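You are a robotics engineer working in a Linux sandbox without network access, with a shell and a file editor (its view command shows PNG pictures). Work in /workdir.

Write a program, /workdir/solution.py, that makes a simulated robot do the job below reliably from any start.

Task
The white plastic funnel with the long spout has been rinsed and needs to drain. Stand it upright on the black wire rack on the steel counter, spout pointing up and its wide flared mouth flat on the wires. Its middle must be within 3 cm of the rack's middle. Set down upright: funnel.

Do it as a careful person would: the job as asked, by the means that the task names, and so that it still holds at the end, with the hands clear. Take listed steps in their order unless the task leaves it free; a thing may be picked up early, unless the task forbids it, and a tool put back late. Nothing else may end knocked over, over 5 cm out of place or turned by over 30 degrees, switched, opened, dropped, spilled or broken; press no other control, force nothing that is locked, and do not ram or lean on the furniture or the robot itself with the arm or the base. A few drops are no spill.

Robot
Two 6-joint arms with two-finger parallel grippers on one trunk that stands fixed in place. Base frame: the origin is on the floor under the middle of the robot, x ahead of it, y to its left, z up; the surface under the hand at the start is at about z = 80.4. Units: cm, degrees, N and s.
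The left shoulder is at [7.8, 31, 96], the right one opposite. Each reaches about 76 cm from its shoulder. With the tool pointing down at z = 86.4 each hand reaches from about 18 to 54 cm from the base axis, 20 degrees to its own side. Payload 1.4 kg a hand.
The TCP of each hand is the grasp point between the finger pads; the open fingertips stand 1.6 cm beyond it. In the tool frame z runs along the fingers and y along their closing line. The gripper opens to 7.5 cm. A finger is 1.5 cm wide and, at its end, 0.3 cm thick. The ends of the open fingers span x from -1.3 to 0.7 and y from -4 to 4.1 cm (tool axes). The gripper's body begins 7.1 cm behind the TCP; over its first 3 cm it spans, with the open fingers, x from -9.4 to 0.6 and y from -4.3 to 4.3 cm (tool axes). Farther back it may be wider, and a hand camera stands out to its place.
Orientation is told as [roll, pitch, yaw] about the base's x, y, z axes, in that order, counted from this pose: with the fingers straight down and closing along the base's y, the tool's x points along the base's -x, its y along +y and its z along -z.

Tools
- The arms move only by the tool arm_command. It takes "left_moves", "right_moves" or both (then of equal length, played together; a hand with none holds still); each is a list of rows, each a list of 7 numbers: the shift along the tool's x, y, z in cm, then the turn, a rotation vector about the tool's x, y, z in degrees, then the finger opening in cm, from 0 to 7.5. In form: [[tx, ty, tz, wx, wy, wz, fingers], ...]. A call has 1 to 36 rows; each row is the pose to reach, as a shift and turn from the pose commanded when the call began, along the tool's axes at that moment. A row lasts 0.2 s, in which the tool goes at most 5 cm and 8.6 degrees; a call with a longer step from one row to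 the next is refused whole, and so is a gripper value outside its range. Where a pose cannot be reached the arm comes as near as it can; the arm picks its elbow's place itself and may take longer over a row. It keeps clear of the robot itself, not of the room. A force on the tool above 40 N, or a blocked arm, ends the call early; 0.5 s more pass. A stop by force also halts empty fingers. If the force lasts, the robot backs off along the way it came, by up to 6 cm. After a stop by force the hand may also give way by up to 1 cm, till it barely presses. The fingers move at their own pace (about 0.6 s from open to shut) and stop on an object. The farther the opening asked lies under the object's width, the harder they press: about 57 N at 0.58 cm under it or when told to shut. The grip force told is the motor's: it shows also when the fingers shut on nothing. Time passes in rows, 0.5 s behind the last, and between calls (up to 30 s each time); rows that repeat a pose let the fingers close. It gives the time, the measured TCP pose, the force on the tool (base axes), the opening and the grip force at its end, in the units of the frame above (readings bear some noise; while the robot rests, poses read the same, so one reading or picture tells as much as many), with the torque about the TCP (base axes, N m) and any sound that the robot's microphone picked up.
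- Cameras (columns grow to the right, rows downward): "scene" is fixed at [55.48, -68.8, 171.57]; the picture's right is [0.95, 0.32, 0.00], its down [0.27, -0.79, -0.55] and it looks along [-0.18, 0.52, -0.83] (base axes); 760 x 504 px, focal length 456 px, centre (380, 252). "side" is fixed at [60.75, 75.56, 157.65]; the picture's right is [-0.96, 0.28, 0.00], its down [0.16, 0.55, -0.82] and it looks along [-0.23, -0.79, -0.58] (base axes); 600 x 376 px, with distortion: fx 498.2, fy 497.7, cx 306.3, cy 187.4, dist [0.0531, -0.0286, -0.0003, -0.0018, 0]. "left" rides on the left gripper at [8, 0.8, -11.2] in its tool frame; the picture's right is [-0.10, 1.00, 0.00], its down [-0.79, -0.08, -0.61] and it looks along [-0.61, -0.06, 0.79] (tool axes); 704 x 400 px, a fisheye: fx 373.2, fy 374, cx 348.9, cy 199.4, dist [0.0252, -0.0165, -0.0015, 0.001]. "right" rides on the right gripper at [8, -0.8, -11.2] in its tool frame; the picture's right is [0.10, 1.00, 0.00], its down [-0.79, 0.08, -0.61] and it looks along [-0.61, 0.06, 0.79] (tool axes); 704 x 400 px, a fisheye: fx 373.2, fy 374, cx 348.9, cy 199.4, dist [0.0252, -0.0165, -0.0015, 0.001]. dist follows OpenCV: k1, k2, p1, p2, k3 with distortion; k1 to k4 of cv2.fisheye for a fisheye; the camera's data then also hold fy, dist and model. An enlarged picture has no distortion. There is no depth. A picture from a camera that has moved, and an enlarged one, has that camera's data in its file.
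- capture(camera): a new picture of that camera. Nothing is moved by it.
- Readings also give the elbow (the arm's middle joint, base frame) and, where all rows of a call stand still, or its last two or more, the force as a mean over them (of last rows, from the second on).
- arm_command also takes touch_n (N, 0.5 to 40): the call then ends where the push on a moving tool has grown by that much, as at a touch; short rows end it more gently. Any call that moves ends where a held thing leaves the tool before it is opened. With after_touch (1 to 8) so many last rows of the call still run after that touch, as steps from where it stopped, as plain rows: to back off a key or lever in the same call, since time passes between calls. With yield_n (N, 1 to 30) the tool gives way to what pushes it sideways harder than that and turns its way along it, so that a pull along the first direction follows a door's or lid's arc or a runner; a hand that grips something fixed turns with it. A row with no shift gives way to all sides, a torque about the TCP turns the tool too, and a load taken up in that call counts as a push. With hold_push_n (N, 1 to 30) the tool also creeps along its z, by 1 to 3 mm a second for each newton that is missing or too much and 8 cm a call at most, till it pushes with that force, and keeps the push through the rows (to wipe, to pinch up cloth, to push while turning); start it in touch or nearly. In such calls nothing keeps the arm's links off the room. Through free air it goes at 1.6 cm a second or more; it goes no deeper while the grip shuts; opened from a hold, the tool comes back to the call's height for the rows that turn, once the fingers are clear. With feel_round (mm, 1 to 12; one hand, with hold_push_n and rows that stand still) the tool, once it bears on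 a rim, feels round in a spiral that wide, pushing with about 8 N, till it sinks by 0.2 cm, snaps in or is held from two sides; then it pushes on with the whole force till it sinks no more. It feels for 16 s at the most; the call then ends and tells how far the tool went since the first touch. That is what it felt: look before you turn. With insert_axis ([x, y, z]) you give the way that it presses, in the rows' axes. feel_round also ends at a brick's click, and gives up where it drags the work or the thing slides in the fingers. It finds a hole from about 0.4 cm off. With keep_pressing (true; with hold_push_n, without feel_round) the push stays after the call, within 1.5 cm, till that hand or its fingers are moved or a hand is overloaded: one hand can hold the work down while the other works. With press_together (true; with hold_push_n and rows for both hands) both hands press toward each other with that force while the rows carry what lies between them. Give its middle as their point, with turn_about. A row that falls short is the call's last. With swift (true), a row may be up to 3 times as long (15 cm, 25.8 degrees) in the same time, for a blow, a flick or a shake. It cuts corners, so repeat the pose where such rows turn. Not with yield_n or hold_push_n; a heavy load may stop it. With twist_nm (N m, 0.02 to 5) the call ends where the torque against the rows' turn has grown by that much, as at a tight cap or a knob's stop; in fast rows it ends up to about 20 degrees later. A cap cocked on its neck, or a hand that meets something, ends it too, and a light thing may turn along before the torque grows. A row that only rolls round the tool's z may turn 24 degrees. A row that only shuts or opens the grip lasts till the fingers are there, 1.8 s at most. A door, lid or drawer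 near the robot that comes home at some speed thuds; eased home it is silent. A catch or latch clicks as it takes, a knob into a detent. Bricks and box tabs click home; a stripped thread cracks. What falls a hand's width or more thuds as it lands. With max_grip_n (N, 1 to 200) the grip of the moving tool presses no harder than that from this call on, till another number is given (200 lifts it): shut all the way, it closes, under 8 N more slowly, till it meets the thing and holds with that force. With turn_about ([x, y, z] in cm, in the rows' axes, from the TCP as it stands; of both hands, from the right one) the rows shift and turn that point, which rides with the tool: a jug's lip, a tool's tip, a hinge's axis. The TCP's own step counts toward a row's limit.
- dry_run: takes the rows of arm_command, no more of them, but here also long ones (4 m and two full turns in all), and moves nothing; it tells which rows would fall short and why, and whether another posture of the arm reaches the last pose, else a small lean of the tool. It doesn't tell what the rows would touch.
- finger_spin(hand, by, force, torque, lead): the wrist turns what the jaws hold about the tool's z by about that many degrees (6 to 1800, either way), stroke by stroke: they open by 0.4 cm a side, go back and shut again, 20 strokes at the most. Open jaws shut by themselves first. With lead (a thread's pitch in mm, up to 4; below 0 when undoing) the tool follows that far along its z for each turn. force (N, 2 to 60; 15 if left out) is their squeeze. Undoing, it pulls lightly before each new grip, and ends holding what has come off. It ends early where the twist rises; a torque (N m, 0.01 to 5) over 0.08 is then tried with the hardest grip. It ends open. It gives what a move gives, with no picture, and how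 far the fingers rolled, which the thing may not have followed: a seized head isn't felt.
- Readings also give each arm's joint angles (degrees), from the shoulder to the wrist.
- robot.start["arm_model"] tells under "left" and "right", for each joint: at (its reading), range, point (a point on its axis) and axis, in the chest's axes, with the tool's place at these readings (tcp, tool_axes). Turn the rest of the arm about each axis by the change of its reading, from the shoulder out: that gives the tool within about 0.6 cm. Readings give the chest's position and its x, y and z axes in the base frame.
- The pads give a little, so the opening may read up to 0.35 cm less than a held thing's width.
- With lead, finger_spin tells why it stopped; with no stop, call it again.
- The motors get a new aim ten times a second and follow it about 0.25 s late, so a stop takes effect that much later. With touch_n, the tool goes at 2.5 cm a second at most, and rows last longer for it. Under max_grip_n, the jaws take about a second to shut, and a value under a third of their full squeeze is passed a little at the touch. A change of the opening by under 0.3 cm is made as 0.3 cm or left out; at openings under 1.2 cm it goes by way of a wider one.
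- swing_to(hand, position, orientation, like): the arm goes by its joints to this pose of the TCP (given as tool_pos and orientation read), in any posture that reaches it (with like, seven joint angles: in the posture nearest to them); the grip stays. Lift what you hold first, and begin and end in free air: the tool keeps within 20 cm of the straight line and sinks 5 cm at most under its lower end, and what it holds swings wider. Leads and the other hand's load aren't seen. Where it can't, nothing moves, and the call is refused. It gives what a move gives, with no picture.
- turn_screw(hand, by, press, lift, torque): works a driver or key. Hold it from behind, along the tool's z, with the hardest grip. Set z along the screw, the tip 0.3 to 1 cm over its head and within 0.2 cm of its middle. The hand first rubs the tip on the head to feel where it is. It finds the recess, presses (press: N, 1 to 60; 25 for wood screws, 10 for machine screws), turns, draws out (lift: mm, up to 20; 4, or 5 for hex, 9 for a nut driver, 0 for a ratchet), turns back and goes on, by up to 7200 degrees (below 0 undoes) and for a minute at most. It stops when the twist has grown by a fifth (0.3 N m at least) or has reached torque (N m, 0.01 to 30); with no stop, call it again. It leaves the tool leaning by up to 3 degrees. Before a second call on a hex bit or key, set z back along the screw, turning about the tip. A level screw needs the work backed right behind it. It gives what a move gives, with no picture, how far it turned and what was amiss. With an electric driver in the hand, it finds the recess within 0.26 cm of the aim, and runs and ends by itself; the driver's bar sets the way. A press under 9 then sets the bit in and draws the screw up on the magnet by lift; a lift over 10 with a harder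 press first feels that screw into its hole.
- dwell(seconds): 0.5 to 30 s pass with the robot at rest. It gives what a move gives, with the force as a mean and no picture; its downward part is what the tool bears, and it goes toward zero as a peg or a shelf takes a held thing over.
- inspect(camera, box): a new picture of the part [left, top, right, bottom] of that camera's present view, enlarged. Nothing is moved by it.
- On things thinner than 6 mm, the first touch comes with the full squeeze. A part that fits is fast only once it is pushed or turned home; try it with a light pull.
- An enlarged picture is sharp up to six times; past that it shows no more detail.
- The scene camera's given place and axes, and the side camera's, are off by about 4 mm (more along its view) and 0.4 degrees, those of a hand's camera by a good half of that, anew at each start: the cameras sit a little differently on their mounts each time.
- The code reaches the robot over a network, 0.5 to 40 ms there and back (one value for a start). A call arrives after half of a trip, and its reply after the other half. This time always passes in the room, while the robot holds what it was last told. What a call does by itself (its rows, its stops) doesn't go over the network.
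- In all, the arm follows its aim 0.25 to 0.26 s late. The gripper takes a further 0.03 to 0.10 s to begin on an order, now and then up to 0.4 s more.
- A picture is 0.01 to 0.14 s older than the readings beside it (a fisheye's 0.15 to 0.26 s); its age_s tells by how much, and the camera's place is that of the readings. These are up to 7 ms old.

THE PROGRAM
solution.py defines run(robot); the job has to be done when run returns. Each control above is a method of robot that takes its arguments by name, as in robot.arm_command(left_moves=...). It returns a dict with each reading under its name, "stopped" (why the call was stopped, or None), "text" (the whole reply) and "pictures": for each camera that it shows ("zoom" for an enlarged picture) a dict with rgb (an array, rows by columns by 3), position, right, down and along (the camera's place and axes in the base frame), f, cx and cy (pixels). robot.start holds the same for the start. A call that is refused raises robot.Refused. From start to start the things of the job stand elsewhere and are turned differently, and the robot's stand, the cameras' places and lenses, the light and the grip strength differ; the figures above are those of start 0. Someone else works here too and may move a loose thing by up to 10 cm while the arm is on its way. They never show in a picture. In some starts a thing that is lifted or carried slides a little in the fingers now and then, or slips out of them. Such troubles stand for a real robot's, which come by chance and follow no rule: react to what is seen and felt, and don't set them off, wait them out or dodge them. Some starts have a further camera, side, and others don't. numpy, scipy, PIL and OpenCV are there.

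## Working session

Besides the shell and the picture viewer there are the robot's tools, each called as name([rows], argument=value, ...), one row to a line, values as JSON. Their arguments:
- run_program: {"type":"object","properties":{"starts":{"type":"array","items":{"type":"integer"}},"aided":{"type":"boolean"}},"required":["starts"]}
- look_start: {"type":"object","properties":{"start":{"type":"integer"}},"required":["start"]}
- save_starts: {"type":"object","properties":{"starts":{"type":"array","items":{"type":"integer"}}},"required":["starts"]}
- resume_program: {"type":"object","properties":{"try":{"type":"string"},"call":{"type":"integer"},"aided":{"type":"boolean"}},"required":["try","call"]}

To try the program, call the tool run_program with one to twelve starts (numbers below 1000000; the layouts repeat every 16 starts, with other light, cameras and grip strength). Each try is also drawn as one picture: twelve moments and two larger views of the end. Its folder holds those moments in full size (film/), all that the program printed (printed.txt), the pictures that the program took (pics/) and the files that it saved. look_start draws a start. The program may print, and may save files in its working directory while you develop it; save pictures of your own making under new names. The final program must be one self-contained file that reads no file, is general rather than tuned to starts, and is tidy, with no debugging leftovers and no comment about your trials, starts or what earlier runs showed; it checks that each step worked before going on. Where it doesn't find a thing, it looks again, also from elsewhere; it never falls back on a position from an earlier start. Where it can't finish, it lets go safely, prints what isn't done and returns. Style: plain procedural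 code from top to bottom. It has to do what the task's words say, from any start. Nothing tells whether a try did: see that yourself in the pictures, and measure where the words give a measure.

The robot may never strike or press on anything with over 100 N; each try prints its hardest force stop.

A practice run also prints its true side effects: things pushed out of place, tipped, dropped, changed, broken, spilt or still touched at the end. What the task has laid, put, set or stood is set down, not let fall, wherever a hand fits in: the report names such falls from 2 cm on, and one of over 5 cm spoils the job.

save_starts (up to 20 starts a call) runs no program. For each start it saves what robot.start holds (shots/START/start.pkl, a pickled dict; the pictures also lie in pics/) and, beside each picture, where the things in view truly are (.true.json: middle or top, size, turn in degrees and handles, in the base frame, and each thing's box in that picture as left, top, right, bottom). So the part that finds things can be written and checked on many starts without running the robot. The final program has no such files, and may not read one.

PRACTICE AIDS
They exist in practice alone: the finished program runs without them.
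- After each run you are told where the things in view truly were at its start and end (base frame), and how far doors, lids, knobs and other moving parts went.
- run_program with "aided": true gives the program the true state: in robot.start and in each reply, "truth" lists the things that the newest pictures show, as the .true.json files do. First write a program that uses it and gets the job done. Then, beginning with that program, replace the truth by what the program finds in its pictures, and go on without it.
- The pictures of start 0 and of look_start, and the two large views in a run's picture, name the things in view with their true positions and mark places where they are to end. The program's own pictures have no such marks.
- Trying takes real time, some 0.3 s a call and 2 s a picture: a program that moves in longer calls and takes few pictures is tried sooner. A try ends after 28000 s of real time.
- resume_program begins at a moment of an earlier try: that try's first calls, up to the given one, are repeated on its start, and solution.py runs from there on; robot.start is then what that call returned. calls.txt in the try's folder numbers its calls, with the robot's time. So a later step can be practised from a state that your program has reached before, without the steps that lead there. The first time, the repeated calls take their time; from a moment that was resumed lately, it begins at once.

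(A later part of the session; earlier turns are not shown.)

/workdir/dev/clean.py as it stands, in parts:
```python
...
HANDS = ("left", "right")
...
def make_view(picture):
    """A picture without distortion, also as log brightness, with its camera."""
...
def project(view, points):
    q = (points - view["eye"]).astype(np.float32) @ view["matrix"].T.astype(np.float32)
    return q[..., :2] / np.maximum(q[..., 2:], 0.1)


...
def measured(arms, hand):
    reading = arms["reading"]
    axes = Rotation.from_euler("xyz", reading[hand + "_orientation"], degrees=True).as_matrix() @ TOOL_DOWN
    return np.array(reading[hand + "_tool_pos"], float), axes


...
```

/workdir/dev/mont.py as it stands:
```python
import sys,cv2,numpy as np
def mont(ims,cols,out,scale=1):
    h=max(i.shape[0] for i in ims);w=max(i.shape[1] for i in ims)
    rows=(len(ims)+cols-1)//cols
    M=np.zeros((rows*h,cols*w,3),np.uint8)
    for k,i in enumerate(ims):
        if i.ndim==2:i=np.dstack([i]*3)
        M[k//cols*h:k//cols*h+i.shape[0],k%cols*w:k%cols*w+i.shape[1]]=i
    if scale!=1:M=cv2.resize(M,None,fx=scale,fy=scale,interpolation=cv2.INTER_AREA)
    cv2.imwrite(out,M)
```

```bash
cd /workdir; cat dev/p2.py; cat dev/wrap.py; cat dev/mk.sh
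```

```text
# The arms. A tool pose is (place, axes as columns). The same pose in the arm's own terms is a wrist row:
# the wrist's bearing, radius and height from the arm's foot, then the tool's dip, swing and roll.

def wrist_of(hand, pose):
    pos, axes = pose
    offset = pos + axes @ WRIST_IN_TOOL - ARM_FOOT[hand]
    outward = unit(offset * [1, 1, 0])
    local = np.stack([outward, np.cross(UP, outward), np.broadcast_to(UP, outward.shape)], -2) @ axes @ TOOL_LEVEL.T
    bearing, dip, swing, roll = np.degrees([
        np.arctan2(outward[..., 1], outward[..., 0]), np.arctan2(-local[..., 2, 0], local[..., 0, 0]),
        np.arcsin(np.clip(local[..., 1, 0], -1, 1)), np.arctan2(-local[..., 1, 2], local[..., 1, 1])])
    return np.stack([bearing, np.sum(offset * outward, -1), offset[..., 2], dip, swing, roll], -1)


def pose_of(hand, wrists):
    bearings = turn(wrists[..., :1] * UP)
    axes = bearings @ Rotation.from_euler("YZX", wrists[..., 3:], degrees=True).as_matrix() @ TOOL_LEVEL
    return ARM_FOOT[hand] + bearings[..., 0] * wrists[..., 1:2] + UP * wrists[..., 2:3] - axes @ WRIST_IN_TOOL, axes


def forearm_end(wrists):
    """How far out from the shoulder and how far above it the forearm ends."""
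    dip = np.radians(wrists[..., 3])
    return wrists[..., 1] - SHOULDER_OUT - WRIST_LINK * np.cos(dip), wrists[..., 2] + WRIST_LINK * np.sin(dip)


def strain(wrists):
    """A cost that grows toward the arm's limits and is infinite beyond them."""
    out, up = forearm_end(wrists)
    span = np.hypot(out, up)
    slope = np.degrees(np.arctan2(up, out) - np.arccos(np.clip((FOREARM ** 2 + span ** 2 - UPPER_ARM ** 2) / (2 * FOREARM * span), -1, 1)))
    loads = ((span, 44.0, STRETCH - 0.6), (span, 16.0, 10.0), (out, 12.0, 4.0), (np.abs(wrists[..., 3] + slope - ELBOW_KINK), 65.0, 85.0),
             (np.abs(wrists[..., 4]), 0.0, 75.0), (np.abs(wrists[..., 5]), 0.0, 112.0))
    shares = np.maximum([(value - easy) / (limit - easy) for value, easy, limit in loads], 0)
    return np.where(shares.max(0) > 1, np.inf, 3 * np.sum(shares ** 2, axis=0))


def backed_off(pose, distance):
    return pose[0] - distance * pose[1][..., 2], pose[1]


def ball_centres(pose, balls):
    return pose[0][..., None, :] + balls[:, :3] @ np.swapaxes(pose[1], -1, -2)


def tucked(bearing):
    """The wrist row of a hand that is drawn in and held high."""
    return np.array([bearing, 23.0, 29.0, 70.0, 0.0, 0.0])


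def route(hand, start, end, balls, columns):
    """Wrist rows from over start to end, raised so that the balls clear the rack and the columns (x, y, top, radius)."""
    first, last = wrist_of(hand, start), wrist_of(hand, end)
    path = np.linspace(first, last, 2 + int(np.linalg.norm((last - first) * [1, 1, 1, 0.4, 0.4, 0.4])))
    centres = ball_centres(pose_of(hand, path), balls)
    near = level_distance(centres[:, :, None], columns) < balls[:, 3:] + columns[:, 3] + 2.5
    floor = np.where(near, columns[:, 2] + 4.0, RACK_Z + HOVER).max(-1)
    rise = np.maximum(floor + balls[:, 3] - centres[..., 2], 0).max(1)
    path[:, 2] += uniform_filter1d(maximum_filter1d(rise, 7), 7)
    return np.vstack([path, last])


def measured(arms, hand):
    reading = arms["reading"]
    axes = Rotation.from_euler("xyz", reading[hand + "_orientation"], degrees=True).as_matrix() @ TOOL_DOWN
    return np.array(reading[hand + "_tool_pos"], float), axes


def lag(arms, hand):
    """From where the soft arm has got to, to where it is aimed."""
    return arms["aim"][hand][0] - measured(arms, hand)[0]


def grip_width(arms, hand):
    return arms["reading"][hand + "_grip_width"]


def follow(robot, arms, hand, path, pace):
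    """Move through these wrist rows at up to pace (cm a row), gently at both ends; False if the move was stopped."""
    path = np.vstack([wrist_of(hand, arms["aim"][hand]), path])
    path = np.linspace(path[:-1], path[1:], 8, axis=1).reshape(-1, 6)
    out, up = forearm_end(path)
    path[:, 1] -= np.maximum(out - np.sqrt(np.maximum(STRETCH ** 2 - up ** 2, 0)), 0)
    steps = np.linalg.norm(np.diff(pose_of(hand, path)[0], axis=0), axis=1)
    turns = np.abs(np.diff(path[:, [0, 3, 4, 5]], axis=0)).sum(1)
    effort = np.append(0, np.cumsum(np.maximum(steps, turns / 2))) / pace
    s = np.append(np.linspace(0, 1, int(1.5 * effort[-1]) + 2)[1:], 1.0)
    wrists = np.column_stack([np.interp(s * s * (3 - 2 * s) * effort[-1], effort, column) for column in path.T])
    for part in np.array_split(wrists, np.ceil(len(wrists) / 36)):
        (pos, axes), (aim_pos, aim_axes) = pose_of(hand, part), arms["aim"][hand]
        rows = np.column_stack([(pos - aim_pos) @ aim_axes, Rotation.from_matrix(aim_axes.T @ axes).as_rotvec(degrees=True),
                                np.full(len(part), arms["opening"][hand])])
        arms["reading"] = robot.arm_command(**{hand + "_moves": rows.tolist()})
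        if arms["reading"]["stopped"]:
            arms["aim"][hand] = measured(arms, hand)
            return False
        arms["aim"][hand] = pos[-1], axes[-1]
    return True


def move_to(robot, arms, hand, pose, pace=1.2):
    return follow(robot, arms, hand, wrist_of(hand, pose), pace)


def raise_by(robot, arms, hand, height):
    pos, axes = arms["aim"][hand]
    return move_to(robot, arms, hand, (pos + height * UP, axes))


def set_fingers(robot, arms, hand, opening):
    arms["opening"][hand] = opening
    arms["reading"] = robot.arm_command(**{hand + "_moves": [[0, 0, 0, 0, 0, 0, opening]] * 2})


def swing(robot, arms, hand, bearing):
    """Turn a hand that is drawn in to another bearing."""
    pos, axes = pose_of(hand, tucked(bearing))
    angles = Rotation.from_matrix(axes @ TOOL_DOWN).as_euler("xyz", degrees=True)
    arms["reading"] = robot.swing_to(hand=hand, position=pos.tolist(), orientation=angles.tolist(),
                                     like=list(arms["reading"][hand + "_joint angles"]))
    arms["aim"][hand] = measured(arms, hand) if arms["reading"]["stopped"] else (pos, axes)


def park(robot, arms, hand):
    """Raise the hand above all that stands on the counter, draw it in and turn it aside, out of the cameras' way."""
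    start = arms["aim"][hand]
    end = pose_of(hand, tucked(wrist_of(hand, start)[0]))
    everything = np.array([[0.0, 0.0, RACK_Z + LENGTH - 1.0, np.inf]])
    follow(robot, arms, hand, route(hand, start, end, HAND_BALLS, everything), 3.5)
    swing(robot, arms, hand, ASIDE[hand])


# Planning. world holds the funnel, the rack and the bowl as last seen.

def clearance(world, pose):
    """The hand's least distance from the counter, the rack and the bowl's wall."""
    centres, radii = ball_centres(pose, HAND_BALLS), HAND_BALLS[:, 3]
    ground = np.where(outside_rack(world["rack"], centres) < radii + 1.0, RACK_Z, COUNTER_Z)
    wall = np.hypot(level_distance(centres, world["bowl"]) - BOWL_RADIUS, np.maximum(centres[..., 2] - BOWL_Z, 0))
    return np.min(np.minimum(centres[..., 2] - ground, wall - 0.7) - radii, axis=-1)


def best_grasps(world, hand, funnel):
    """For each of GRIPS, the cost and the tool pose of taking the funnel from the side that suits this hand best."""
    foot, axis = funnel
    across = unit(np.cross(axis, (foot - ARM_FOOT[hand]) * [1, 1, 0]) + 1e-6)
    sides = ring(1.0, 0.0, 36)[0] @ np.array([np.cross(across, axis), across, axis])
    height, angle = GRIPS[:, 0, None, None], np.radians(GRIPS[:, 1, None, None])
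    x, z = -np.sin(angle) * sides - np.cos(angle) * axis, np.cos(angle) * sides - np.sin(angle) * axis
    pose = foot + height * axis + GRIP_DEPTH * z, np.stack([x, np.cross(z, x), z], -1)
    room = np.min([clearance(world, backed_off(pose, part * STANDOFF)) for part in (0.0, 0.5, 1.0)], axis=0)
    cost = strain(wrist_of(hand, pose)) + 0.3 * strain(wrist_of(hand, backed_off(pose, STANDOFF)))
    cost += np.where(room < -0.2, np.inf, 0.5 * np.maximum(2.5 - room, 0) ** 2)
    best = np.arange(len(GRIPS)), cost.argmin(1)
    return cost[best], pose[0][best], pose[1][best]


def resting_places(world):
    """Where the funnel can stand, and a cost for each place: on the rack, in the bowl or on the counter between."""
    rack, bowl = world["rack"], world["bowl"]
    on_rack = rack[:3] + np.vstack([np.zeros(3)] + [ring(radius, 0.0, 12)[0] for radius in (1.5, 4.0, 6.5, 10.0, 13.0)])
    on_rack = on_rack[outside_rack(rack, on_rack) < -6.2]
    corners = np.array([rack[:3], bowl, world["funnel"][0] + 6 * world["funnel"][1]])
    mix = grid(np.arange(9), np.arange(7)) / 8
    mix = mix[mix.sum(1) <= 1]
    between = corners[0] + mix @ (corners[1:] - corners[0])
    between = between[(outside_rack(rack, between) > 6.0) & (level_distance(between, bowl) > BOWL_RADIUS + 7.5)]
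    places = np.vstack([on_rack, between * [1, 1, 0] + COUNTER_Z * UP, np.append(bowl[:2], COUNTER_Z + 1.1)])
    distance = level_distance(places, rack)
    return places, np.where(distance < MIDDLE_TOLERANCE, 1.5 * distance, 2.0 + 0.1 * distance + 3.0 * (places[:, 2] < RACK_Z - 0.1))


def rate_places(world):
    """The resting places, and by hand, place and grip the tool's axes and the cost of finishing the job from there."""
    places, fees = resting_places(world)
    grasps = [[best_grasps(world, hand, (place, UP)) for place in places] for hand in HANDS]
    costs, axes = (np.array([[grasp[k] for grasp in row] for row in grasps]) for k in (0, 2))
    costs += GRIP_COST + fees[:, None]
    final = level_distance(places, world["rack"]) < MIDDLE_TOLERANCE
    onward = np.min(costs + costs[:, final].min(1, keepdims=True), axis=(0, 2))
    return places, axes, costs + np.where(final, 0.0, onward)[:, None]


def plan_grasp(world):
    """The hand, the grip and the tool pose with which to take the funnel, or None where no grasp leads on."""
    grasps = [best_grasps(world, hand, world["funnel"]) for hand in HANDS]
    costs = rate_places(world)[2].min(1) + [grasp[0] for grasp in grasps]
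    side, grip = np.unravel_index(costs.argmin(), costs.shape)
    return (HANDS[side], grip, (grasps[side][1][grip], grasps[side][2][grip])) if np.isfinite(costs.min()) else None


def plan_place(world, hand, grip):
    """The best place for the funnel in this hand and grip, with the tool's axes there, or None."""
    places, axes, costs = rate_places(world)
    side = HANDS.index(hand)
    best = costs[side, :, grip].argmin()
    return (places[best], axes[side, best, grip]) if np.isfinite(costs[side, best, grip]) else None


# The steps of the job

def fixed_cameras(robot):
    return [camera for camera in ("scene", "side") if camera in robot.start["pictures"]]


def levelled(rack, funnel):
    """Both as seen by one camera, less that camera's error in height."""
    error = (rack[2] - RACK_Z) * UP
    return rack - np.append(error, 0.0), funnel and (funnel[0] - error, funnel[1])


def survey(robot, arms, last):
    """Find the things with the fixed cameras, else with the hands' cameras from several places; None if that fails."""
    world = {}
    for camera, bearing in [(camera, None) for camera in fixed_cameras(robot)] + LOOKOUTS:
        if camera in HANDS:
            swing(robot, arms, camera, bearing)
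        view = take_view(robot, camera)
        if camera in HANDS:
            swing(robot, arms, camera, ASIDE[camera])
        rack, funnel = find_rack(robot, view), find_funnel(robot, view)
        if rack is not None:
            rack, funnel = levelled(rack, funnel)
        seen = {} if rack is None else {"rack": rack}
        if funnel:
            seen.update(funnel=funnel, bowl=find_bowl(view, last["bowl"] if last else funnel[0]))
        if len(seen) == 3:
            return seen
        world = {**seen, **world}
    return world if len(world) == 3 else None


def stands_on_rack(world):
    foot, axis = world["funnel"]
    return angle_between(axis, UP) < 6.0 and abs(foot[2] - RACK_Z) < 2.0 and outside_rack(world["rack"], foot) < -4.0


def pick_up(robot, arms, world, hand, grip, pose, insist):
    """Bring the fingers round the spout, steered by the hand's camera, and shut them; True if they hold it.

    Where that camera doesn't find the spout the hand stops short, unless insist is set.
    """
    funnel = foot, axis = world["funnel"]
    heights = np.array([1.0, 5.0, 9.0, 13.0, 16.0])
    radii = np.interp(heights, FUNNEL_H, FUNNEL_R)
    columns = np.column_stack([foot + heights[:, None] * axis + radii[:, None] * UP, radii])
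    columns = np.vstack([columns, np.append(world["bowl"], BOWL_RADIUS)])
    standoff = backed_off(pose, STANDOFF)
    swing(robot, arms, hand, wrist_of(hand, standoff)[0])
    if not follow(robot, arms, hand, route(hand, arms["aim"][hand], standoff, HAND_BALLS, columns), 3.0):
        return False
    reach = 4.0
    for back in (4.0, 0.0):
        seen, support = fit_funnel(take_view(robot, hand), funnel, reach, 9.0, np.array([0.1, 0.2, 0.2, 0.3, 0.2]), tint=0.55)
        if support[4] > (0.3 if insist else 0.44):
            funnel, reach = (seen[0] + GRIPS[grip, 0] * (seen[1] - axis), axis), 2.0
        elif not insist:
            print("The spout isn't seen where it was; looking again.")
            return False
        if not move_to(robot, arms, hand, backed_off((pose[0] + funnel[0] - foot + lag(arms, hand), pose[1]), back)):
            return False
    set_fingers(robot, arms, hand, 0.0)
    return 2.6 < grip_width(arms, hand) < 4.3


def holds(arms, hand):
    return grip_width(arms, hand) > 2.0


def as_held(arms, hand, funnel):
    """The funnel's foot and axis in the axes of the tool as it is aimed, with the grip's width and the arm's sag just then."""
    pos, axes = arms["aim"][hand]
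    return {"foot": (funnel[0] - pos) @ axes, "axis": funnel[1] @ axes, "width": grip_width(arms, hand), "sag": lag(arms, hand)[2]}


def sunk(arms, hand, held):
    """How much lower the funnel hangs by now: the arm sags, and a narrower grip tells how far the tapered spout has slid."""
    return lag(arms, hand)[2] - held["sag"] + max(held["width"] - grip_width(arms, hand), 0.0) / SPOUT_TAPER


def pose_over(held, place, axes, height):
    """The tool pose near these axes that holds the funnel upright at this height over place."""
    axes = Rotation.align_vectors([UP], [axes @ held["axis"]])[0].as_matrix() @ axes
    return place + height * UP - axes @ held["foot"], axes


def carry(robot, arms, world, hand, held, target):
    """Lift the funnel clear and bring it over the target, in short stretches and higher by as much as it has sunk."""
    flange = held["foot"] + ring(FUNNEL_R[0], 0.0, 12)[0] @ np.roll(frame_along(held["axis"]), -1, axis=0)
    balls = np.vstack([HAND_BALLS, np.column_stack([flange, np.zeros(12)]), np.append(held["foot"] + LENGTH * held["axis"], FUNNEL_R[-1])])
    path = route(hand, arms["aim"][hand], pose_over(held, *target, HOVER), balls, np.append(world["bowl"], BOWL_RADIUS)[None])
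    for stretch in [path[:1]] * 2 + np.array_split(path[1:], np.ceil(len(path) / 15)):
        higher = max(sunk(arms, hand, held), 0.0)
        if not (follow(robot, arms, hand, stretch + [0, 0, higher, 0, 0, 0], 2.2) and holds(arms, hand)):
            return False
    return True


def look_at_held(robot, arms, world, hand, held):
    """Bring the rack's place in world up to date and return the held funnel as the same camera sees it, or None."""
    pos, axes = arms["aim"][hand]
    guess = pos + axes @ held["foot"] - sunk(arms, hand, held) * UP, axes @ held["axis"]
    for camera in fixed_cameras(robot):
        view = take_view(robot, camera)
        rack = find_rack(robot, view)
        if rack is not None:
            near = close_up(robot, view, guess[0] + 6 * guess[1], 13.0)
            funnel, support = fit_funnel(near, guess, 4.0, 14.0, np.array([0.8, 0.05, 0.05, 0.1, 0.0]))
            world["rack"], funnel = levelled(rack, funnel)
            if support[0] > 0.65:
                return funnel
    return None


def bring_over_place(robot, arms, world, hand, grip):
    """Carry the funnel to just over its place, corrected by the pictures; False if it has left the fingers."""
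    held, target = as_held(arms, hand, world["funnel"]), plan_place(world, hand, grip)
    for _ in range(4):
        arrived = carry(robot, arms, world, hand, held, target)
        if not holds(arms, hand):
            return False
        funnel = look_at_held(robot, arms, world, hand, held)
        foot = funnel[0] if funnel else target[0]
        held = as_held(arms, hand, funnel) if funnel else held
        target = plan_place(world, hand, grip) or target
        if arrived and level_distance(foot, target[0]) < 2.0:
            move_to(robot, arms, hand, pose_over(held, *target, 1.5 + max(sunk(arms, hand, held), 0.0)))
            break
    return holds(arms, hand)


def set_down(robot, arms, hand):
    """Lower the funnel in small steps until the hand sinks no more, then take the pressure off."""
    heights = [measured(arms, hand)[0][2]]
    while len(heights) < 24 and raise_by(robot, arms, hand, -0.7):
        heights.append(measured(arms, hand)[0][2])
        under_way = heights[0] - heights[-1] > 0.4 or lag(arms, hand)[2] < -1.3
        if under_way and heights[-2] - heights[-1] < 0.1:
            raise_by(robot, arms, hand, 0.7)
            return


def let_go(robot, arms, hand):
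    set_fingers(robot, arms, hand, OPEN)
    move_to(robot, arms, hand, backed_off(arms["aim"][hand], STANDOFF), 1.5)
    park(robot, arms, hand)


def stand_funnel_on_rack(robot, arms):
    """Do the job; returns None when it is seen to be done, else what stood in the way."""
    for hand in HANDS:
        park(robot, arms, hand)
    world, missed = survey(robot, arms, None), None
    for _ in range(ATTEMPTS):
        if world is None:
            return "the funnel or the rack can't be found"
        if stands_on_rack(world) and level_distance(world["funnel"][0], world["rack"]) < MIDDLE_TOLERANCE:
            return None
        grasp = plan_grasp(world)
        if grasp is None:
            return "neither hand can take the funnel to the rack's middle"
        hand, grip, pose = grasp
        unmoved = missed is not None and np.linalg.norm(missed - world["funnel"][0]) < 1.5
        missed = None
        if not pick_up(robot, arms, world, hand, grip, pose, insist=unmoved):
            missed = world["funnel"][0]
        elif bring_over_place(robot, arms, world, hand, grip):
            set_down(robot, arms, hand)
        else:
            print("The funnel has slipped out of the fingers; looking for it.")
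        let_go(robot, arms, hand)
        world = survey(robot, arms, world)
    done = world and stands_on_rack(world) and level_distance(world["funnel"][0], world["rack"]) < 2.8
    return None if done else f"{ATTEMPTS} attempts didn't bring it there"


def run(robot):
    arms = {"reading": robot.start, "opening": dict.fromkeys(HANDS, OPEN)}
    arms["aim"] = {hand: measured(arms, hand) for hand in HANDS}
    try:
        trouble = stand_funnel_on_rack(robot, arms)
    except robot.Refused as refusal:
        trouble = f"the robot refused a call ({refusal})"
        for hand in HANDS:
            if arms["opening"][hand] < OPEN:
                set_down(robot, arms, hand)
                let_go(robot, arms, hand)
    if trouble:
        print(f"Not done: the funnel isn't seen standing in the middle of the rack, as {trouble}.")
    else:
        print("Done: the funnel stands on its mouth in the middle of the rack.")


# ---- development wrapper ----
import pickle, time
np.set_printoptions(precision=2, suppress=True, linewidth=220)
LOG = open('log.txt', 'w'); TRUTH = {}; FITS = []; CLOCK = [0]
def log(*a):
    print(f'{CLOCK[0]:6.1f}', *a, file=LOG, flush=True)
def true_funnel():
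    t = TRUTH.get('stuffing funnel')
    return (np.array(t['centre']), t['tilt']) if t else (np.zeros(3), -1)
class Proxy:
    def __init__(self, robot, hide=()):
        self.robot, self.Refused, self.n = robot, robot.Refused, 0
        self.start = dict(robot.start); self.start['pictures'] = {k: v for k, v in robot.start['pictures'].items() if k not in hide}
        for t in robot.start.get('truth', []): TRUTH[t['name']] = t
    def __getattr__(self, name):
        def call(**k):
            self.n += 1
            r = getattr(self.robot, name)(**k)
            for t in r.get('truth') or []: TRUTH[t['name']] = t
            CLOCK[0] = r.get('clock', CLOCK[0])
            for p in r.get('pictures', {}).values(): p['n'] = self.n
            if r.get('stopped'): log('   STOP', self.n, name, r['stopped'][:150])
            if name == 'arm_command' and ('short' in r['text'] or 'reach' in r['text']): log('   TEXT', self.n, r['text'][-250:].replace('\n', ' '))
            return r
        return call
def hook(name, after):
    inner = globals()[name]
    def outer(*a, **k):
        r = inner(*a, **k); after(r, *a, **k); return r
    globals()[name] = outer
hook('make_view', lambda r, p: r.update(pic=p))
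def _fit(r, view, guess, shift, lean, shares, tint=0.0):
    (foot, axis), q = r; c, tilt = true_funnel()
    log('   fit', view['pic'].get('n'), view.get('camera', 'zoom'), 'moved', foot + 12 * axis - guess[0] - 12 * guess[1], f'lean {angle_between(axis, guess[1]):.0f}', 'err', foot + 8.5 * axis - c, f'tilt {angle_between(axis, UP):.0f}/{tilt}', q, f'{q @ shares:.2f}')
    FITS.append(dict(pic=view['pic'], camera=view.get('camera', 'zoom'), guess=guess, args=(shift, lean, shares, tint), result=r, truth=(c, tilt)))
hook('fit_funnel', _fit)
def _rack(r, view, rough):
    t = TRUTH.get('cooling rack')
    log('   rack', view['pic'].get('n'), 'err', r[0][:3] - ([*t['centre'][:2], 82.2] if t else 0), r[1])
hook('fit_rack', _rack)
def _survey(w, robot, arms, last):
    if w is None: return log('SURVEY none')
    t = TRUTH.get('cooling rack'); c, tilt = true_funnel()
    log('SURVEY foot', w['funnel'][0], 'axis', w['funnel'][1], 'rack', w['rack'], 'bowl', w['bowl'][:2], f"off {level_distance(w['funnel'][0], w['rack']):.2f}", f"true {level_distance(c, np.array(t['centre'])):.2f}" if t else '')
hook('survey', _survey)
hook('plan_grasp', lambda g, w: log('PLAN', g and (g[0], GRIPS[g[1]], wrist_of(g[0], g[2]).round(0))))
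hook('plan_place', lambda g, w, hand, grip: log('   place', g and (g[0], f"off {level_distance(g[0], w['rack']):.1f}")))
def _state(tag):
    def after(r, robot, arms, *a, **k):
        hand = [h for h in a if isinstance(h, str)][0]
        p, R = measured(arms, hand); c, tilt = true_funnel()
        log(tag, r, 'at', p, 'lag', p - arms['aim'][hand][0], 'w', grip_width(arms, hand), 'true', c, tilt)
    return after
for name in ('pick_up', 'carry', 'set_down', 'let_go'): hook(name, _state(name.upper()))
def _raise(r, robot, arms, hand, h):
    c, tilt = true_funnel(); z = measured(arms, hand)[0][2]
    log(f"      step {h:.1f} z {z:.2f} lag {z - arms['aim'][hand][0][2]:.2f} foot {c[2] - 8.5:.1f} tilt {tilt}")
hook('raise_by', _raise)
hook('follow', lambda r, robot, arms, hand, path, pace: arms['opening'][hand] < 1 and pace > 2 and log('      carry', r, measured(arms, hand)[0], 'w', grip_width(arms, hand), *true_funnel()))
real_run = run
def prelude(robot):
    return Proxy(robot)
def run(robot):
    try:
        real_run(prelude(robot))
    finally:
        pickle.dump(FITS, open('fits.pkl', 'wb'))
cd /workdir; cat dev/p1.py dev/p2.py > dev/clean.py; cat dev/clean.py "$@" > solution.py; python -m py_compile solution.py
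```

```bash
cd /workdir; cat dev/show.py; cat dev/t7.py; ls runs; python dev/show.py hand '009_start15' '009_start21'; cat runs/009_start15/log.txt | grep -v step | head -80
```

```text
import sys,pickle,glob
sys.path.insert(0,'dev')
from clean import *
from t4 import draw
from mont import mont
kind=sys.argv[1];ims=[]
for pat in sys.argv[2:]:
  for run in sorted(glob.glob('runs/'+pat)):
    for f in pickle.load(open(run+'/fits.pkl','rb')):
        hand=f['camera'] in HANDS
        if (kind=='hand')!=hand: continue
        v=make_view(f['pic']);im=draw(v,f['result'][0])
        if hand:
            e=edge_map(v,np.clip(0.07*pixels_per_cm(v,f['guess'][0]+12*f['guess'][1]),0.8,1.5),9);e=(np.hypot(e[...,0],e[...,1])*255).astype(np.uint8)
            im=np.hstack([im[:,190:520],np.dstack([e]*3)[:,190:520]])
        else: im=cv2.resize(im,(456,302))[:,70:380].copy()
        cv2.putText(im,f"{run[5:]} {f['pic'].get('n')} {f['result'][1].round(2)[:4]}",(5,20),0,.5,(0,255,255),1);ims.append(im)
mont(ims[:36],3 if kind=='hand' else 6,'dev/z.png',0.95)
import sys,pickle,glob,time
sys.path.insert(0,'dev')
from clean import *
from t4 import draw
from mont import mont
cases=[]
if 'old' in sys.argv:
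  for run in sorted(glob.glob('runs/005*')):
    for tag,c,p,T,r in pickle.load(open(run+'/log.pkl','rb')):
        f=[t for t in T if 'funnel' in t['name']]
        if c in HANDS and tag=='pre' and f: cases.append((run[5:],p,(np.array(f[0]['centre'])-[0,0,8.5],UP),4))
for pat in sys.argv[2:]:
  for run in sorted(glob.glob('runs/'+pat)):
    cases+=[(f"{run[5:]} {f['pic']['n']}",f['pic'],f['guess'],f['args'][0]) for f in pickle.load(open(run+'/fits.pkl','rb')) if f['camera'] in HANDS]
rng=np.random.default_rng(0);ims=[];tint=float(sys.argv[1]);sh=np.array([0.1,0.2,0.2,0.3,0.2])
for name,p,g,reach in cases:
    v=make_view(p);t=time.time()
    fun,q=fit_funnel(v,g,reach,9,sh,tint)
    s=f'{name} {fun[0]+11*fun[1]-g[0]-11*g[1]} {angle_between(fun[1],g[1]):.0f} {q[:4]} {q@sh:.2f} {time.time()-t:.1f}s'
    for sg in(-1,1):
        _,q2=fit_funnel(v,(g[0]+sg*8.5*p['right'],g[1]),4,9,sh,tint); s+=f' | false {q2[4]:.2f} {q2@sh:.2f}'
    print(s)
    im=draw(v,fun)[:,190:520].copy();cv2.putText(im,name,(5,20),0,.6,(0,255,255),2);ims.append(im)
mont(ims[:32],8,'dev/z.png',0.72)
002_start1
003_start1
003_start2
003_start8
003_start9
004_start1
004_start2
004_start8
004_start9
005_start0
005_start13
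005_start3
005_start4
005_start6
005_start8
006_start1
006_start2
006_start9
008_start0
008_start13
008_start6
009_start1
009_start13
009_start15
009_start21
009_start23
009_start27
009_start4
009_start8
   5.7    TEXT 3 ow 2 (row 2: joint 4 at its end (1 is at the shoulder); short by 0.8 cm and 1.0 degrees) right joints allow a turn about the tool's z of: [70.0, -20.0] chest position: [0.01, 0.0, 95.99] chest axes: [[1.0, 0.0, 0.0], [0.0, 1.0, 0.0], [0.0, 0.0, 1.0]]
   7.8    rack 6 err [-0.71  0.84  0.37] [0.91 0.71]
   7.8    fit 7 zoom moved [-0.06  0.24  0.21] lean 0 err [-0.56  0.25  0.21] tilt 0/0 [0.54 0.95 0.71 0.93 0.71] 0.75
   7.8    fit 8 zoom moved [-0.27 -1.76 -0.87] lean 14 err [-17.72 -71.41  -0.77] tilt 14/0 [0.13 0.43 0.43 0.59 0.43] 0.38
   7.8    fit 9 zoom moved [-0.06  0.53 -0.73] lean 14 err [-0.54 -0.03  0.05] tilt 1/0 [0.57 0.95 0.71 0.92 0.71] 0.76
   7.8    fit 10 zoom moved [-0.39  0.29 -0.69] lean 4 err [-18.94 -86.48  -3.33] tilt 77/0 [0.04 0.97 0.88 0.52 0.52] 0.50
   7.8    fit 11 zoom moved [-0.2  -0.47  1.05] lean 7 err [-0.25 -2.89 -1.83] tilt 73/0 [0.31 0.79 0.67 0.94 0.67] 0.64
   7.8    fit 12 zoom moved [-0.17 -1.01 -1.96] lean 10 err [-0.28  0.4  -0.7 ] tilt 55/0 [0.24 0.78 0.72 0.89 0.72] 0.63
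   7.8    fit 13 zoom moved [-2.57  1.4  -0.15] lean 13 err [ 12.25 -56.03   1.31] tilt 38/0 [0.03 0.01 0.09 0.36 0.01] 0.12
   7.8    fit 14 zoom moved [-0.19 -0.04  0.16] lean 5 err [-4.27  1.08  1.41] tilt 32/0 [0.36 0.26 0.84 0.26 0.26] 0.38
   7.8 SURVEY foot [61.49 28.1  81.19] axis [-0.   -0.01  1.  ] rack [ 69.39 -12.66  82.2  164.74] bowl [61.49 28.1 ] off 41.52 true 42.28
   7.8 PLAN ('left', array([10.5, 22. ]), array([-2., 42.,  6., 22.,  1.,  1.]))
  48.3    fit 17 left moved [ 2.23 -0.44  1.51] lean 3 err [ 1.5  -0.55  1.2 ] tilt 3/0 [0.27 0.71 0.54 0.48 0.48] 0.52
  51.6    fit 19 left moved [-2.14  2.09  1.3 ] lean 9 err [-0.42  1.05  2.53] tilt 8/0 [0.08 0.35 0.5  0.59 0.35] 0.42
  51.6 PICK_UP False at [60.25 27.7  94.43] lag [-0.09  0.08  0.36] w 7.49 true [62. 28. 90.] 0
  61.7 LET_GO None at [ 10.29  54.5  107.98] lag [0.03 0.31 0.13] w 7.49 true [62. 28. 90.] 0
  61.7    rack 25 err [-0.7   0.81  0.35] [0.91 0.71]
  61.7    fit 26 zoom moved [-0.08  0.41  0.42] lean 0 err [-0.58  0.44  0.42] tilt 0/0 [0.54 0.96 0.71 0.93 0.71] 0.75
  61.7    fit 27 zoom moved [-0.07 -1.4   0.13] lean 3 err [-17.44 -72.06   0.13] tilt 3/0 [0.19 0.77 0.18 0.49 0.18] 0.35
  61.7 SURVEY foot [61.43 28.5  81.57] axis [-0.   -0.01  1.  ] rack [ 69.4  -12.69  82.2  164.73] bowl [61.49 28.1 ] off 41.95 true 42.28
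  61.7 PLAN ('left', array([10.5, 22. ]), array([-2., 42.,  6., 22.,  0.,  0.]))
  69.5    fit 30 left moved [ 2.86 -1.27  1.46] lean 7 err [ 1.84 -0.82  1.56] tilt 7/0 [0.25 0.66 0.62 0.5  0.5 ] 0.53
  73.1    fit 32 left moved [-1.64  2.15  1.39] lean 9 err [0.32 0.77 2.98] tilt 9/0 [0.06 0.31 0.55 0.62 0.31] 0.42
  76.8 PICK_UP True at [62.81 28.77 94.81] lag [-0.05 -0.24  0.44] w 3.41 true [62.  28.4 90. ] 2
  76.8    place (array([60.74, -7.69, 82.2 ]), 'off 10.0')
  80.3       carry True [ 62.77  28.85 104.53] w 3.43 [61.7 28.5 99.6] 3
  81.4       carry True [ 62.8   28.86 106.77] w 3.43 [ 61.8  28.5 101.9] 3
  84.0       carry True [ 64.98  17.3  108.35] w 3.43 [ 64.2  17.5 103.5] 2
  87.1       carry True [64.7   4.54 99.6 ] w 3.43 [64.   5.  94.7] 2
  89.7       carry True [62.18 -7.71 99.3 ] w 3.43 [61.6 -7.2 94.3] 1
  89.7 CARRY True at [62.18 -7.71 99.3 ] lag [-0.09  0.26  0.41] w 3.43 true [61.6 -7.2 94.3] 1
  89.7    rack 41 err [-0.71  0.83  0.36] [0.85 0.64]
  89.7    fit 42 zoom moved [ 0.35  0.44 -0.18] lean 1 err [-0.59 -0.07  0.09] tilt 1/1 [ 0.71  0.52  0.16 -0.09 -0.09] 0.60
  89.7    place (array([60.73, -7.67, 82.2 ]), 'off 10.0')
  97.5 SET_DOWN None at [62.03 -8.39 95.91] lag [ 0.15 -0.    0.92] w 3.43 true [61.7 -7.8 90.8] 1
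 108.3 LET_GO None at [ 10.31  54.53 107.87] lag [0.05 0.34 0.02] w 7.49 true [61.8 -8.  90.7] 0
 108.3    rack 54 err [-0.7   0.81  0.35] [0.87 0.6 ]
 108.3    fit 55 zoom moved [-0.27  1.76  0.87] lean 0 err [-0.56 -0.21  0.17] tilt 0/0 [0.86 0.95 0.84 0.87 0.84] 0.87
 108.3    fit 56 zoom moved [-0.07 -1.76 -0.03] lean 3 err [-17.2  -36.36  -0.72] tilt 3/0 [0.2  0.77 0.19 0.48 0.19] 0.35
 108.3 SURVEY foot [61.26 -8.16 82.02] axis [-0.   -0.01  1.  ] rack [ 69.4  -12.69  82.2  164.73] bowl [61.49 28.1 ] off 9.32 true 9.96
 108.3 PLAN ('right', array([10.5, 16. ]), array([21., 45.,  5., 16.,  0.,  0.]))
 116.7    fit 59 right moved [-2.03 -3.09  0.32] lean 10 err [1.55 0.75 0.2 ] tilt 10/0 [0.03 0.57 0.75 0.73 0.57] 0.60
 119.2    fit 61 right moved [-0.97 -0.29 -0.12] lean 1 err [0.26 0.34 0.04] tilt 1/0 [0.23 0.89 0.89 0.86 0.86] 0.81
 122.9 PICK_UP True at [ 59.   -11.37  93.04] lag [-0.08 -0.01  0.33] w 3.62 true [ 58.2 -11.7  90.7] 0
 122.9    place (array([ 69.4 , -12.69,  82.2 ]), 'off 0.0')
 125.2       carry True [ 58.7  -11.51  94.53] w 3.62 [ 57.8 -11.9  92.2] 3
 126.3       carry True [ 58.85 -11.44  97.11] w 3.62 [ 58.  -11.8  94.8] 2
 128.6       carry True [ 66.67 -15.33  98.51] w 3.62 [ 65.7 -15.4  96.2] 1
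 128.6 CARRY True at [ 66.67 -15.33  98.51] lag [-0.25  0.23  0.23] w 3.62 true [ 65.7 -15.4  96.2] 1
 128.6    rack 68 err [-0.69  0.77  0.33] [0.82 0.73]
 128.6    fit 69 zoom moved [-4.24 -1.55  1.18] lean 2 err [-0.62  1.04  0.95] tilt 2/1 [0.79 0.02 0.84 0.79 0.02] 0.76
 128.6    place (array([ 69.41, -12.73,  82.2 ]), 'off 0.0')
 131.2       carry True [ 66.66 -15.34  98.48] w 3.62 [ 65.7 -15.4  96.2] 1
 132.1       carry True [ 66.66 -15.35  98.47] w 3.62 [ 65.7 -15.4  96.2] 1
 133.7       carry True [ 70.81 -14.14  95.34] w 3.62 [ 70.  -14.3  93. ] 1
 133.7 CARRY True at [ 70.81 -14.14  95.34] lag [-0.41 -0.16 -0.39] w 3.62 true [ 70.  -14.3  93. ] 1
 133.7    rack 74 err [-0.7   0.79  0.34] [0.84 0.67]
 133.7    fit 75 zoom moved [-0.08 -1.17 -0.14] lean 1 err [-0.68  0.36  0.51] tilt 1/1 [0.82 0.08 0.93 0.77 0.08] 0.79
 133.7    place (array([ 69.4 , -12.71,  82.2 ]), 'off 0.0')
 141.5 SET_DOWN None at [ 71.45 -12.92  93.28] lag [ 0.15 -0.14  0.63] w 3.62 true [ 70.8 -13.2  90.9] 2
 152.5 LET_GO None at [ 10.26 -54.19 107.82] lag [-0.   -0.   -0.03] w 7.49 true [ 70.9 -12.8  90.7] 0
 152.5    rack 87 err [-0.71  0.82  0.35] [0.87 0.62]
 152.5    fit 88 zoom moved [-0.11  1.54  0.81] lean 2 err [-0.52 -0.56  0.11] tilt 2/0 [0.84 0.93 0.92 0.9  0.9 ] 0.89
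 152.5    fit 89 zoom moved [-0.09 -1.62  0.04] lean 3 err [-26.36 -31.48  -0.65] tilt 3/0 [0.19 0.78 0.17 0.5  0.17] 0.35
 152.5 SURVEY foot [ 70.37 -13.11  81.96] axis [ 0.   -0.03  1.  ] rack [ 69.39 -12.68  82.2  164.74] bowl [61.49 28.6 ] off 1.07 true 1.06
```

View /workdir/dev/z.png

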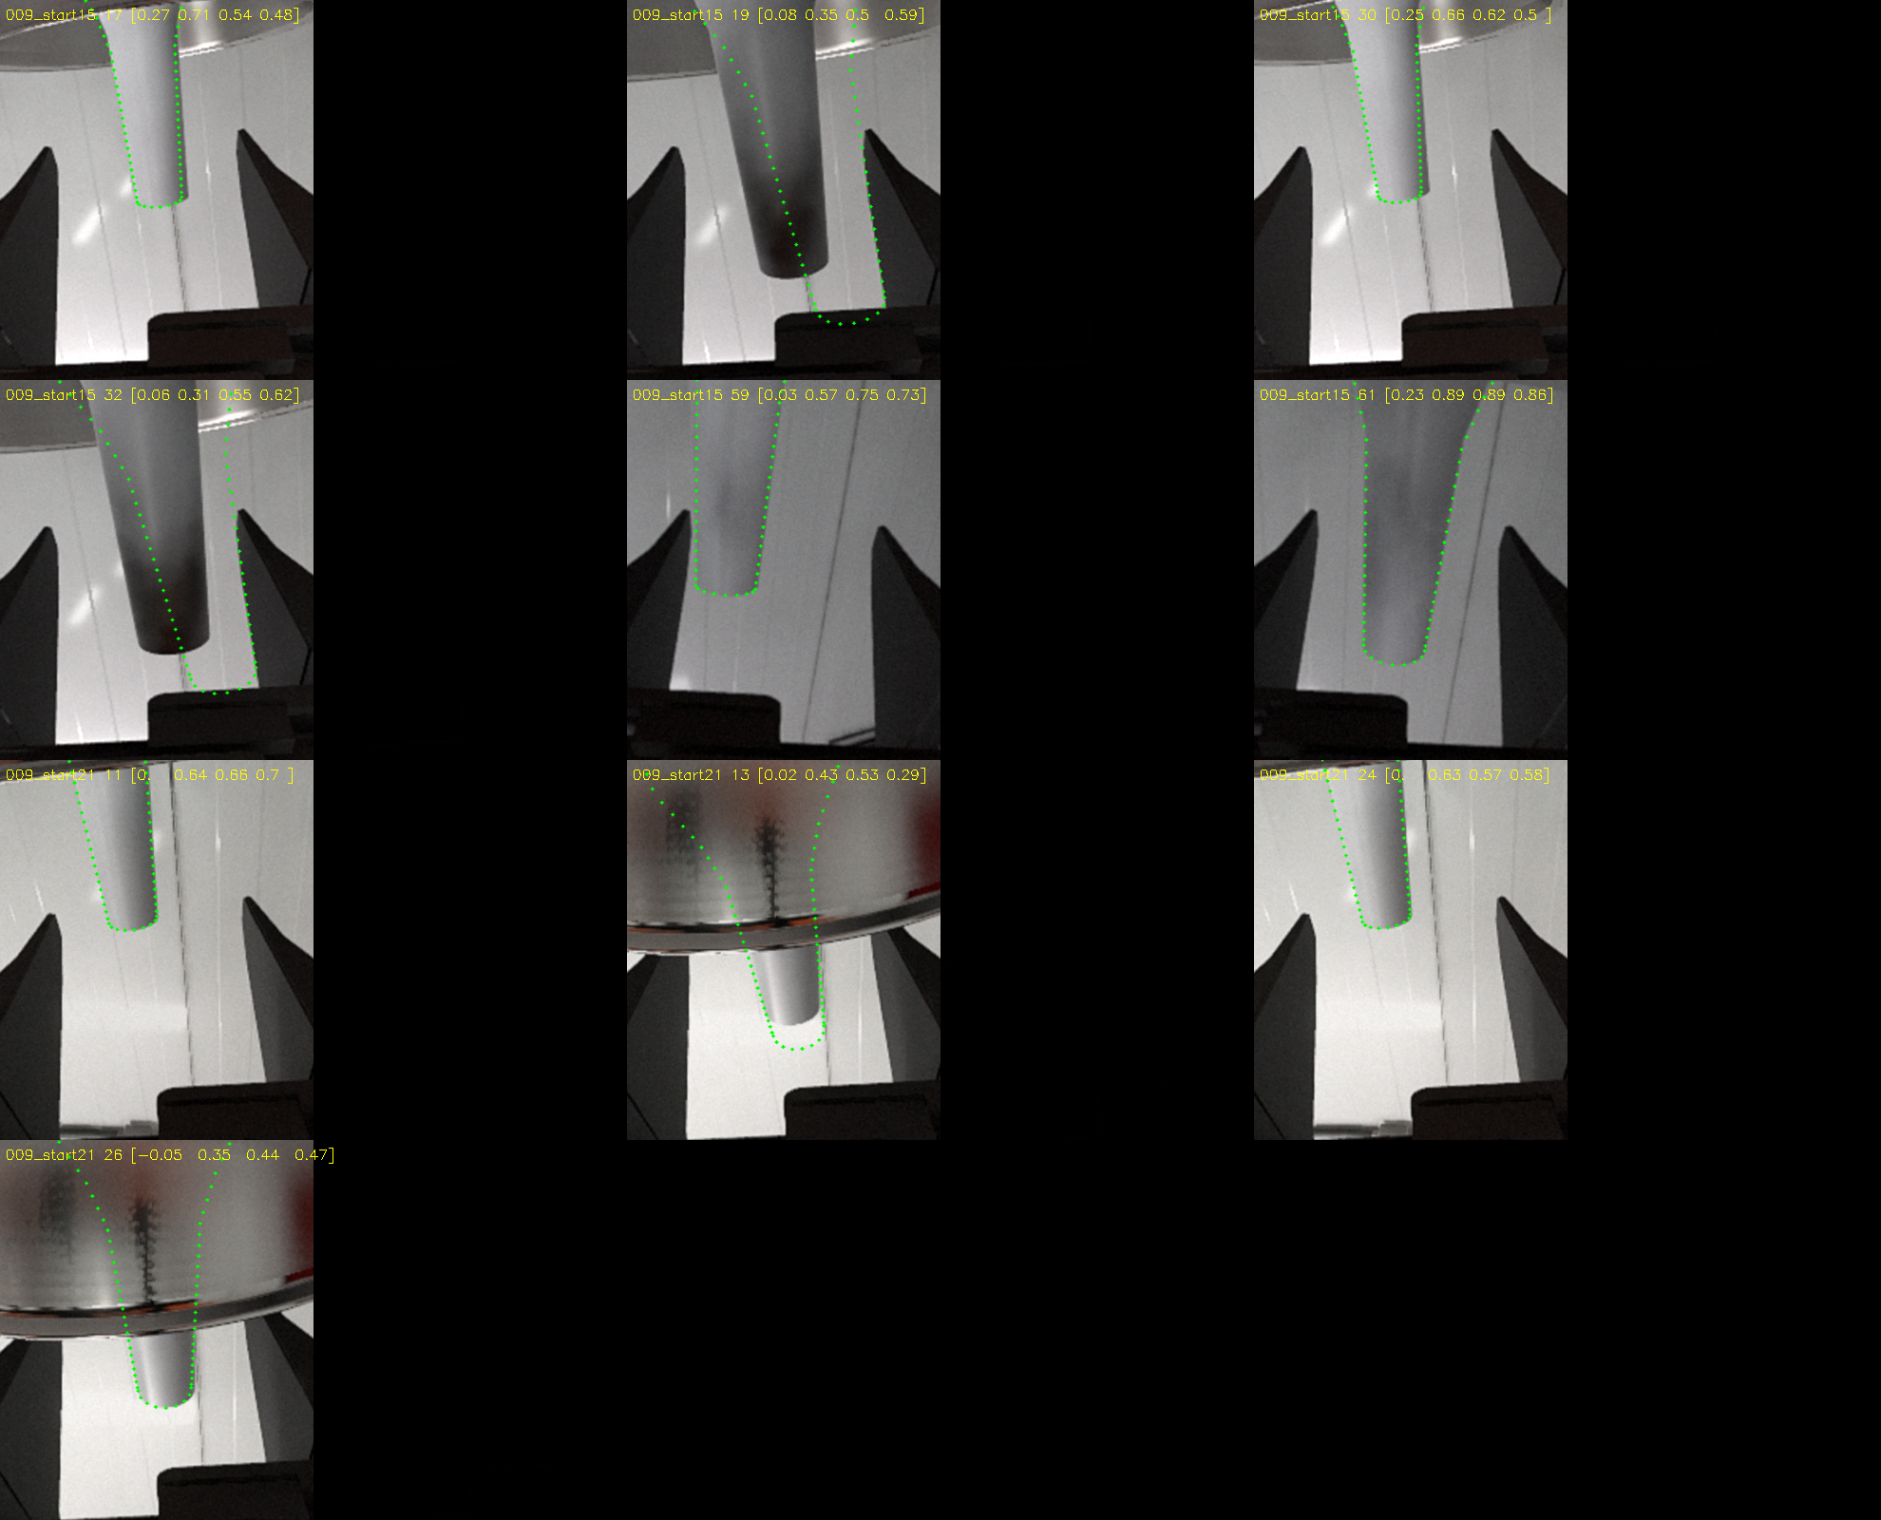

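```bash
cd /workdir; cat > dev/t8.py <<'E'
import sys,pickle
sys.path.insert(0,'dev')
from clean import *
from mont import mont
np.set_printoptions(precision=2,suppress=True,linewidth=200)
ims=[]
F=np.array([[0.7,3.6,1.8],[-1.5,3.6,1.8],[-5.5,3.6,-3],[0.7,3.6,-7],[0.7,8,-7],[0.7,4.3,1.8]])
for s in range(0,32,3):
    st=pickle.load(open(f'shots/{s}/start.pkl','rb'))
    for h in HANDS:
        p=st['pictures'][h];pos,ax=measured({'reading':st},h)
        print(s,h,(np.array(p['position'])-pos)@ax,np.array(p['along'])@ax,np.array(p['right'])@ax,p['f'],p['cx'],p['cy'])
        v=make_view(p);im=v['rgb'].astype(np.uint8).copy()
        for sg in(-1,1):
            q=project(v,pos+(F*[1,sg,1])@ax.T).astype(np.int32)
            cv2.polylines(im,[q],True,(0,255,0),1)
        ims.append(im)
mont(ims[:9],3,'dev/z.png',0.9)
print(st.keys())
E
python dev/t8.py
```

```text
0 left [  7.93   0.7  -11.13] [-0.61 -0.06  0.79] [-0.1  1.   0. ] 373.2 348.9 199.4
0 right [  7.87  -0.79 -11.31] [-0.61  0.06  0.79] [ 0.1  1.  -0. ] 373.2 348.9 199.4
3 left [  8.04   0.81 -11.14] [-0.61 -0.06  0.79] [-0.1  1.  -0. ] 373.2 348.9 199.4
3 right [  7.95  -0.81 -11.35] [-0.61  0.06  0.79] [ 0.09  1.   -0.  ] 373.2 348.9 199.4
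6 left [  7.94   0.75 -11.14] [-0.61 -0.06  0.79] [-0.1  1.   0. ] 373.2 348.9 199.4
6 right [  7.9   -0.75 -11.31] [-0.61  0.06  0.79] [ 0.1  1.  -0. ] 373.2 348.9 199.4
9 left [  7.92   0.74 -11.13] [-0.61 -0.06  0.79] [-0.1  1.   0. ] 373.2 348.9 199.4
9 right [  7.92  -0.71 -11.28] [-0.61  0.06  0.79] [0.1 1.  0. ] 373.2 348.9 199.4
12 left [  7.94   0.75 -11.17] [-0.61 -0.06  0.79] [-0.1  1.  -0. ] 373.2 348.9 199.4
12 right [  7.9   -0.78 -11.28] [-0.61  0.06  0.79] [ 0.1  1.  -0. ] 373.2 348.9 199.4
15 left [  7.87   0.77 -11.14] [-0.61 -0.06  0.79] [-0.1  1.   0. ] 373.2 348.9 199.4
15 right [  7.89  -0.69 -11.29] [-0.61  0.06  0.79] [0.1 1.  0. ] 373.2 348.9 199.4
18 left [  7.98   0.85 -11.17] [-0.61 -0.06  0.79] [-0.1  1.  -0. ] 373.2 348.9 199.4
18 right [  8.02  -0.79 -11.3 ] [-0.61  0.06  0.79] [ 0.1  1.  -0. ] 373.2 348.9 199.4
21 left [  7.99   0.71 -11.13] [-0.61 -0.06  0.79] [-0.1  1.   0. ] 373.2 348.9 199.4
21 right [  7.9   -0.87 -11.3 ] [-0.61  0.06  0.79] [ 0.1  1.  -0. ] 373.2 348.9 199.4
24 left [  8.01   0.81 -11.16] [-0.61 -0.06  0.79] [-0.1  1.   0. ] 373.2 348.9 199.4
24 right [  7.97  -0.87 -11.31] [-0.61  0.06  0.79] [ 0.1  1.  -0. ] 373.2 348.9 199.4
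27 left [  7.99   0.78 -11.13] [-0.61 -0.06  0.79] [-0.1  1.   0. ] 373.2 348.9 199.4
27 right [  7.95  -0.87 -11.3 ] [-0.61  0.06  0.79] [0.1 1.  0. ] 373.2 348.9 199.4
30 left [  7.97   0.76 -11.18] [-0.61 -0.06  0.79] [-0.1  1.   0. ] 373.2 348.9 199.4
30 right [  7.86  -0.79 -11.31] [-0.61  0.06  0.79] [0.1 1.  0. ] 373.2 348.9 199.4
dict_keys(['stopped', 'text', 'clock', 'left_tool_pos', 'left_orientation', 'left_wrist_force', 'left_moment', 'left_grip_width', 'left_gripper_force', 'left_joint angles', 'left_elbow', 'right_tool_pos', 'right_orientation', 'right_wrist_force', 'right_moment', 'right_grip_width', 'right_gripper_force', 'right_joint angles', 'right_elbow', 'chest position', 'chest axes', 'pictures', 'arm_model'])
```

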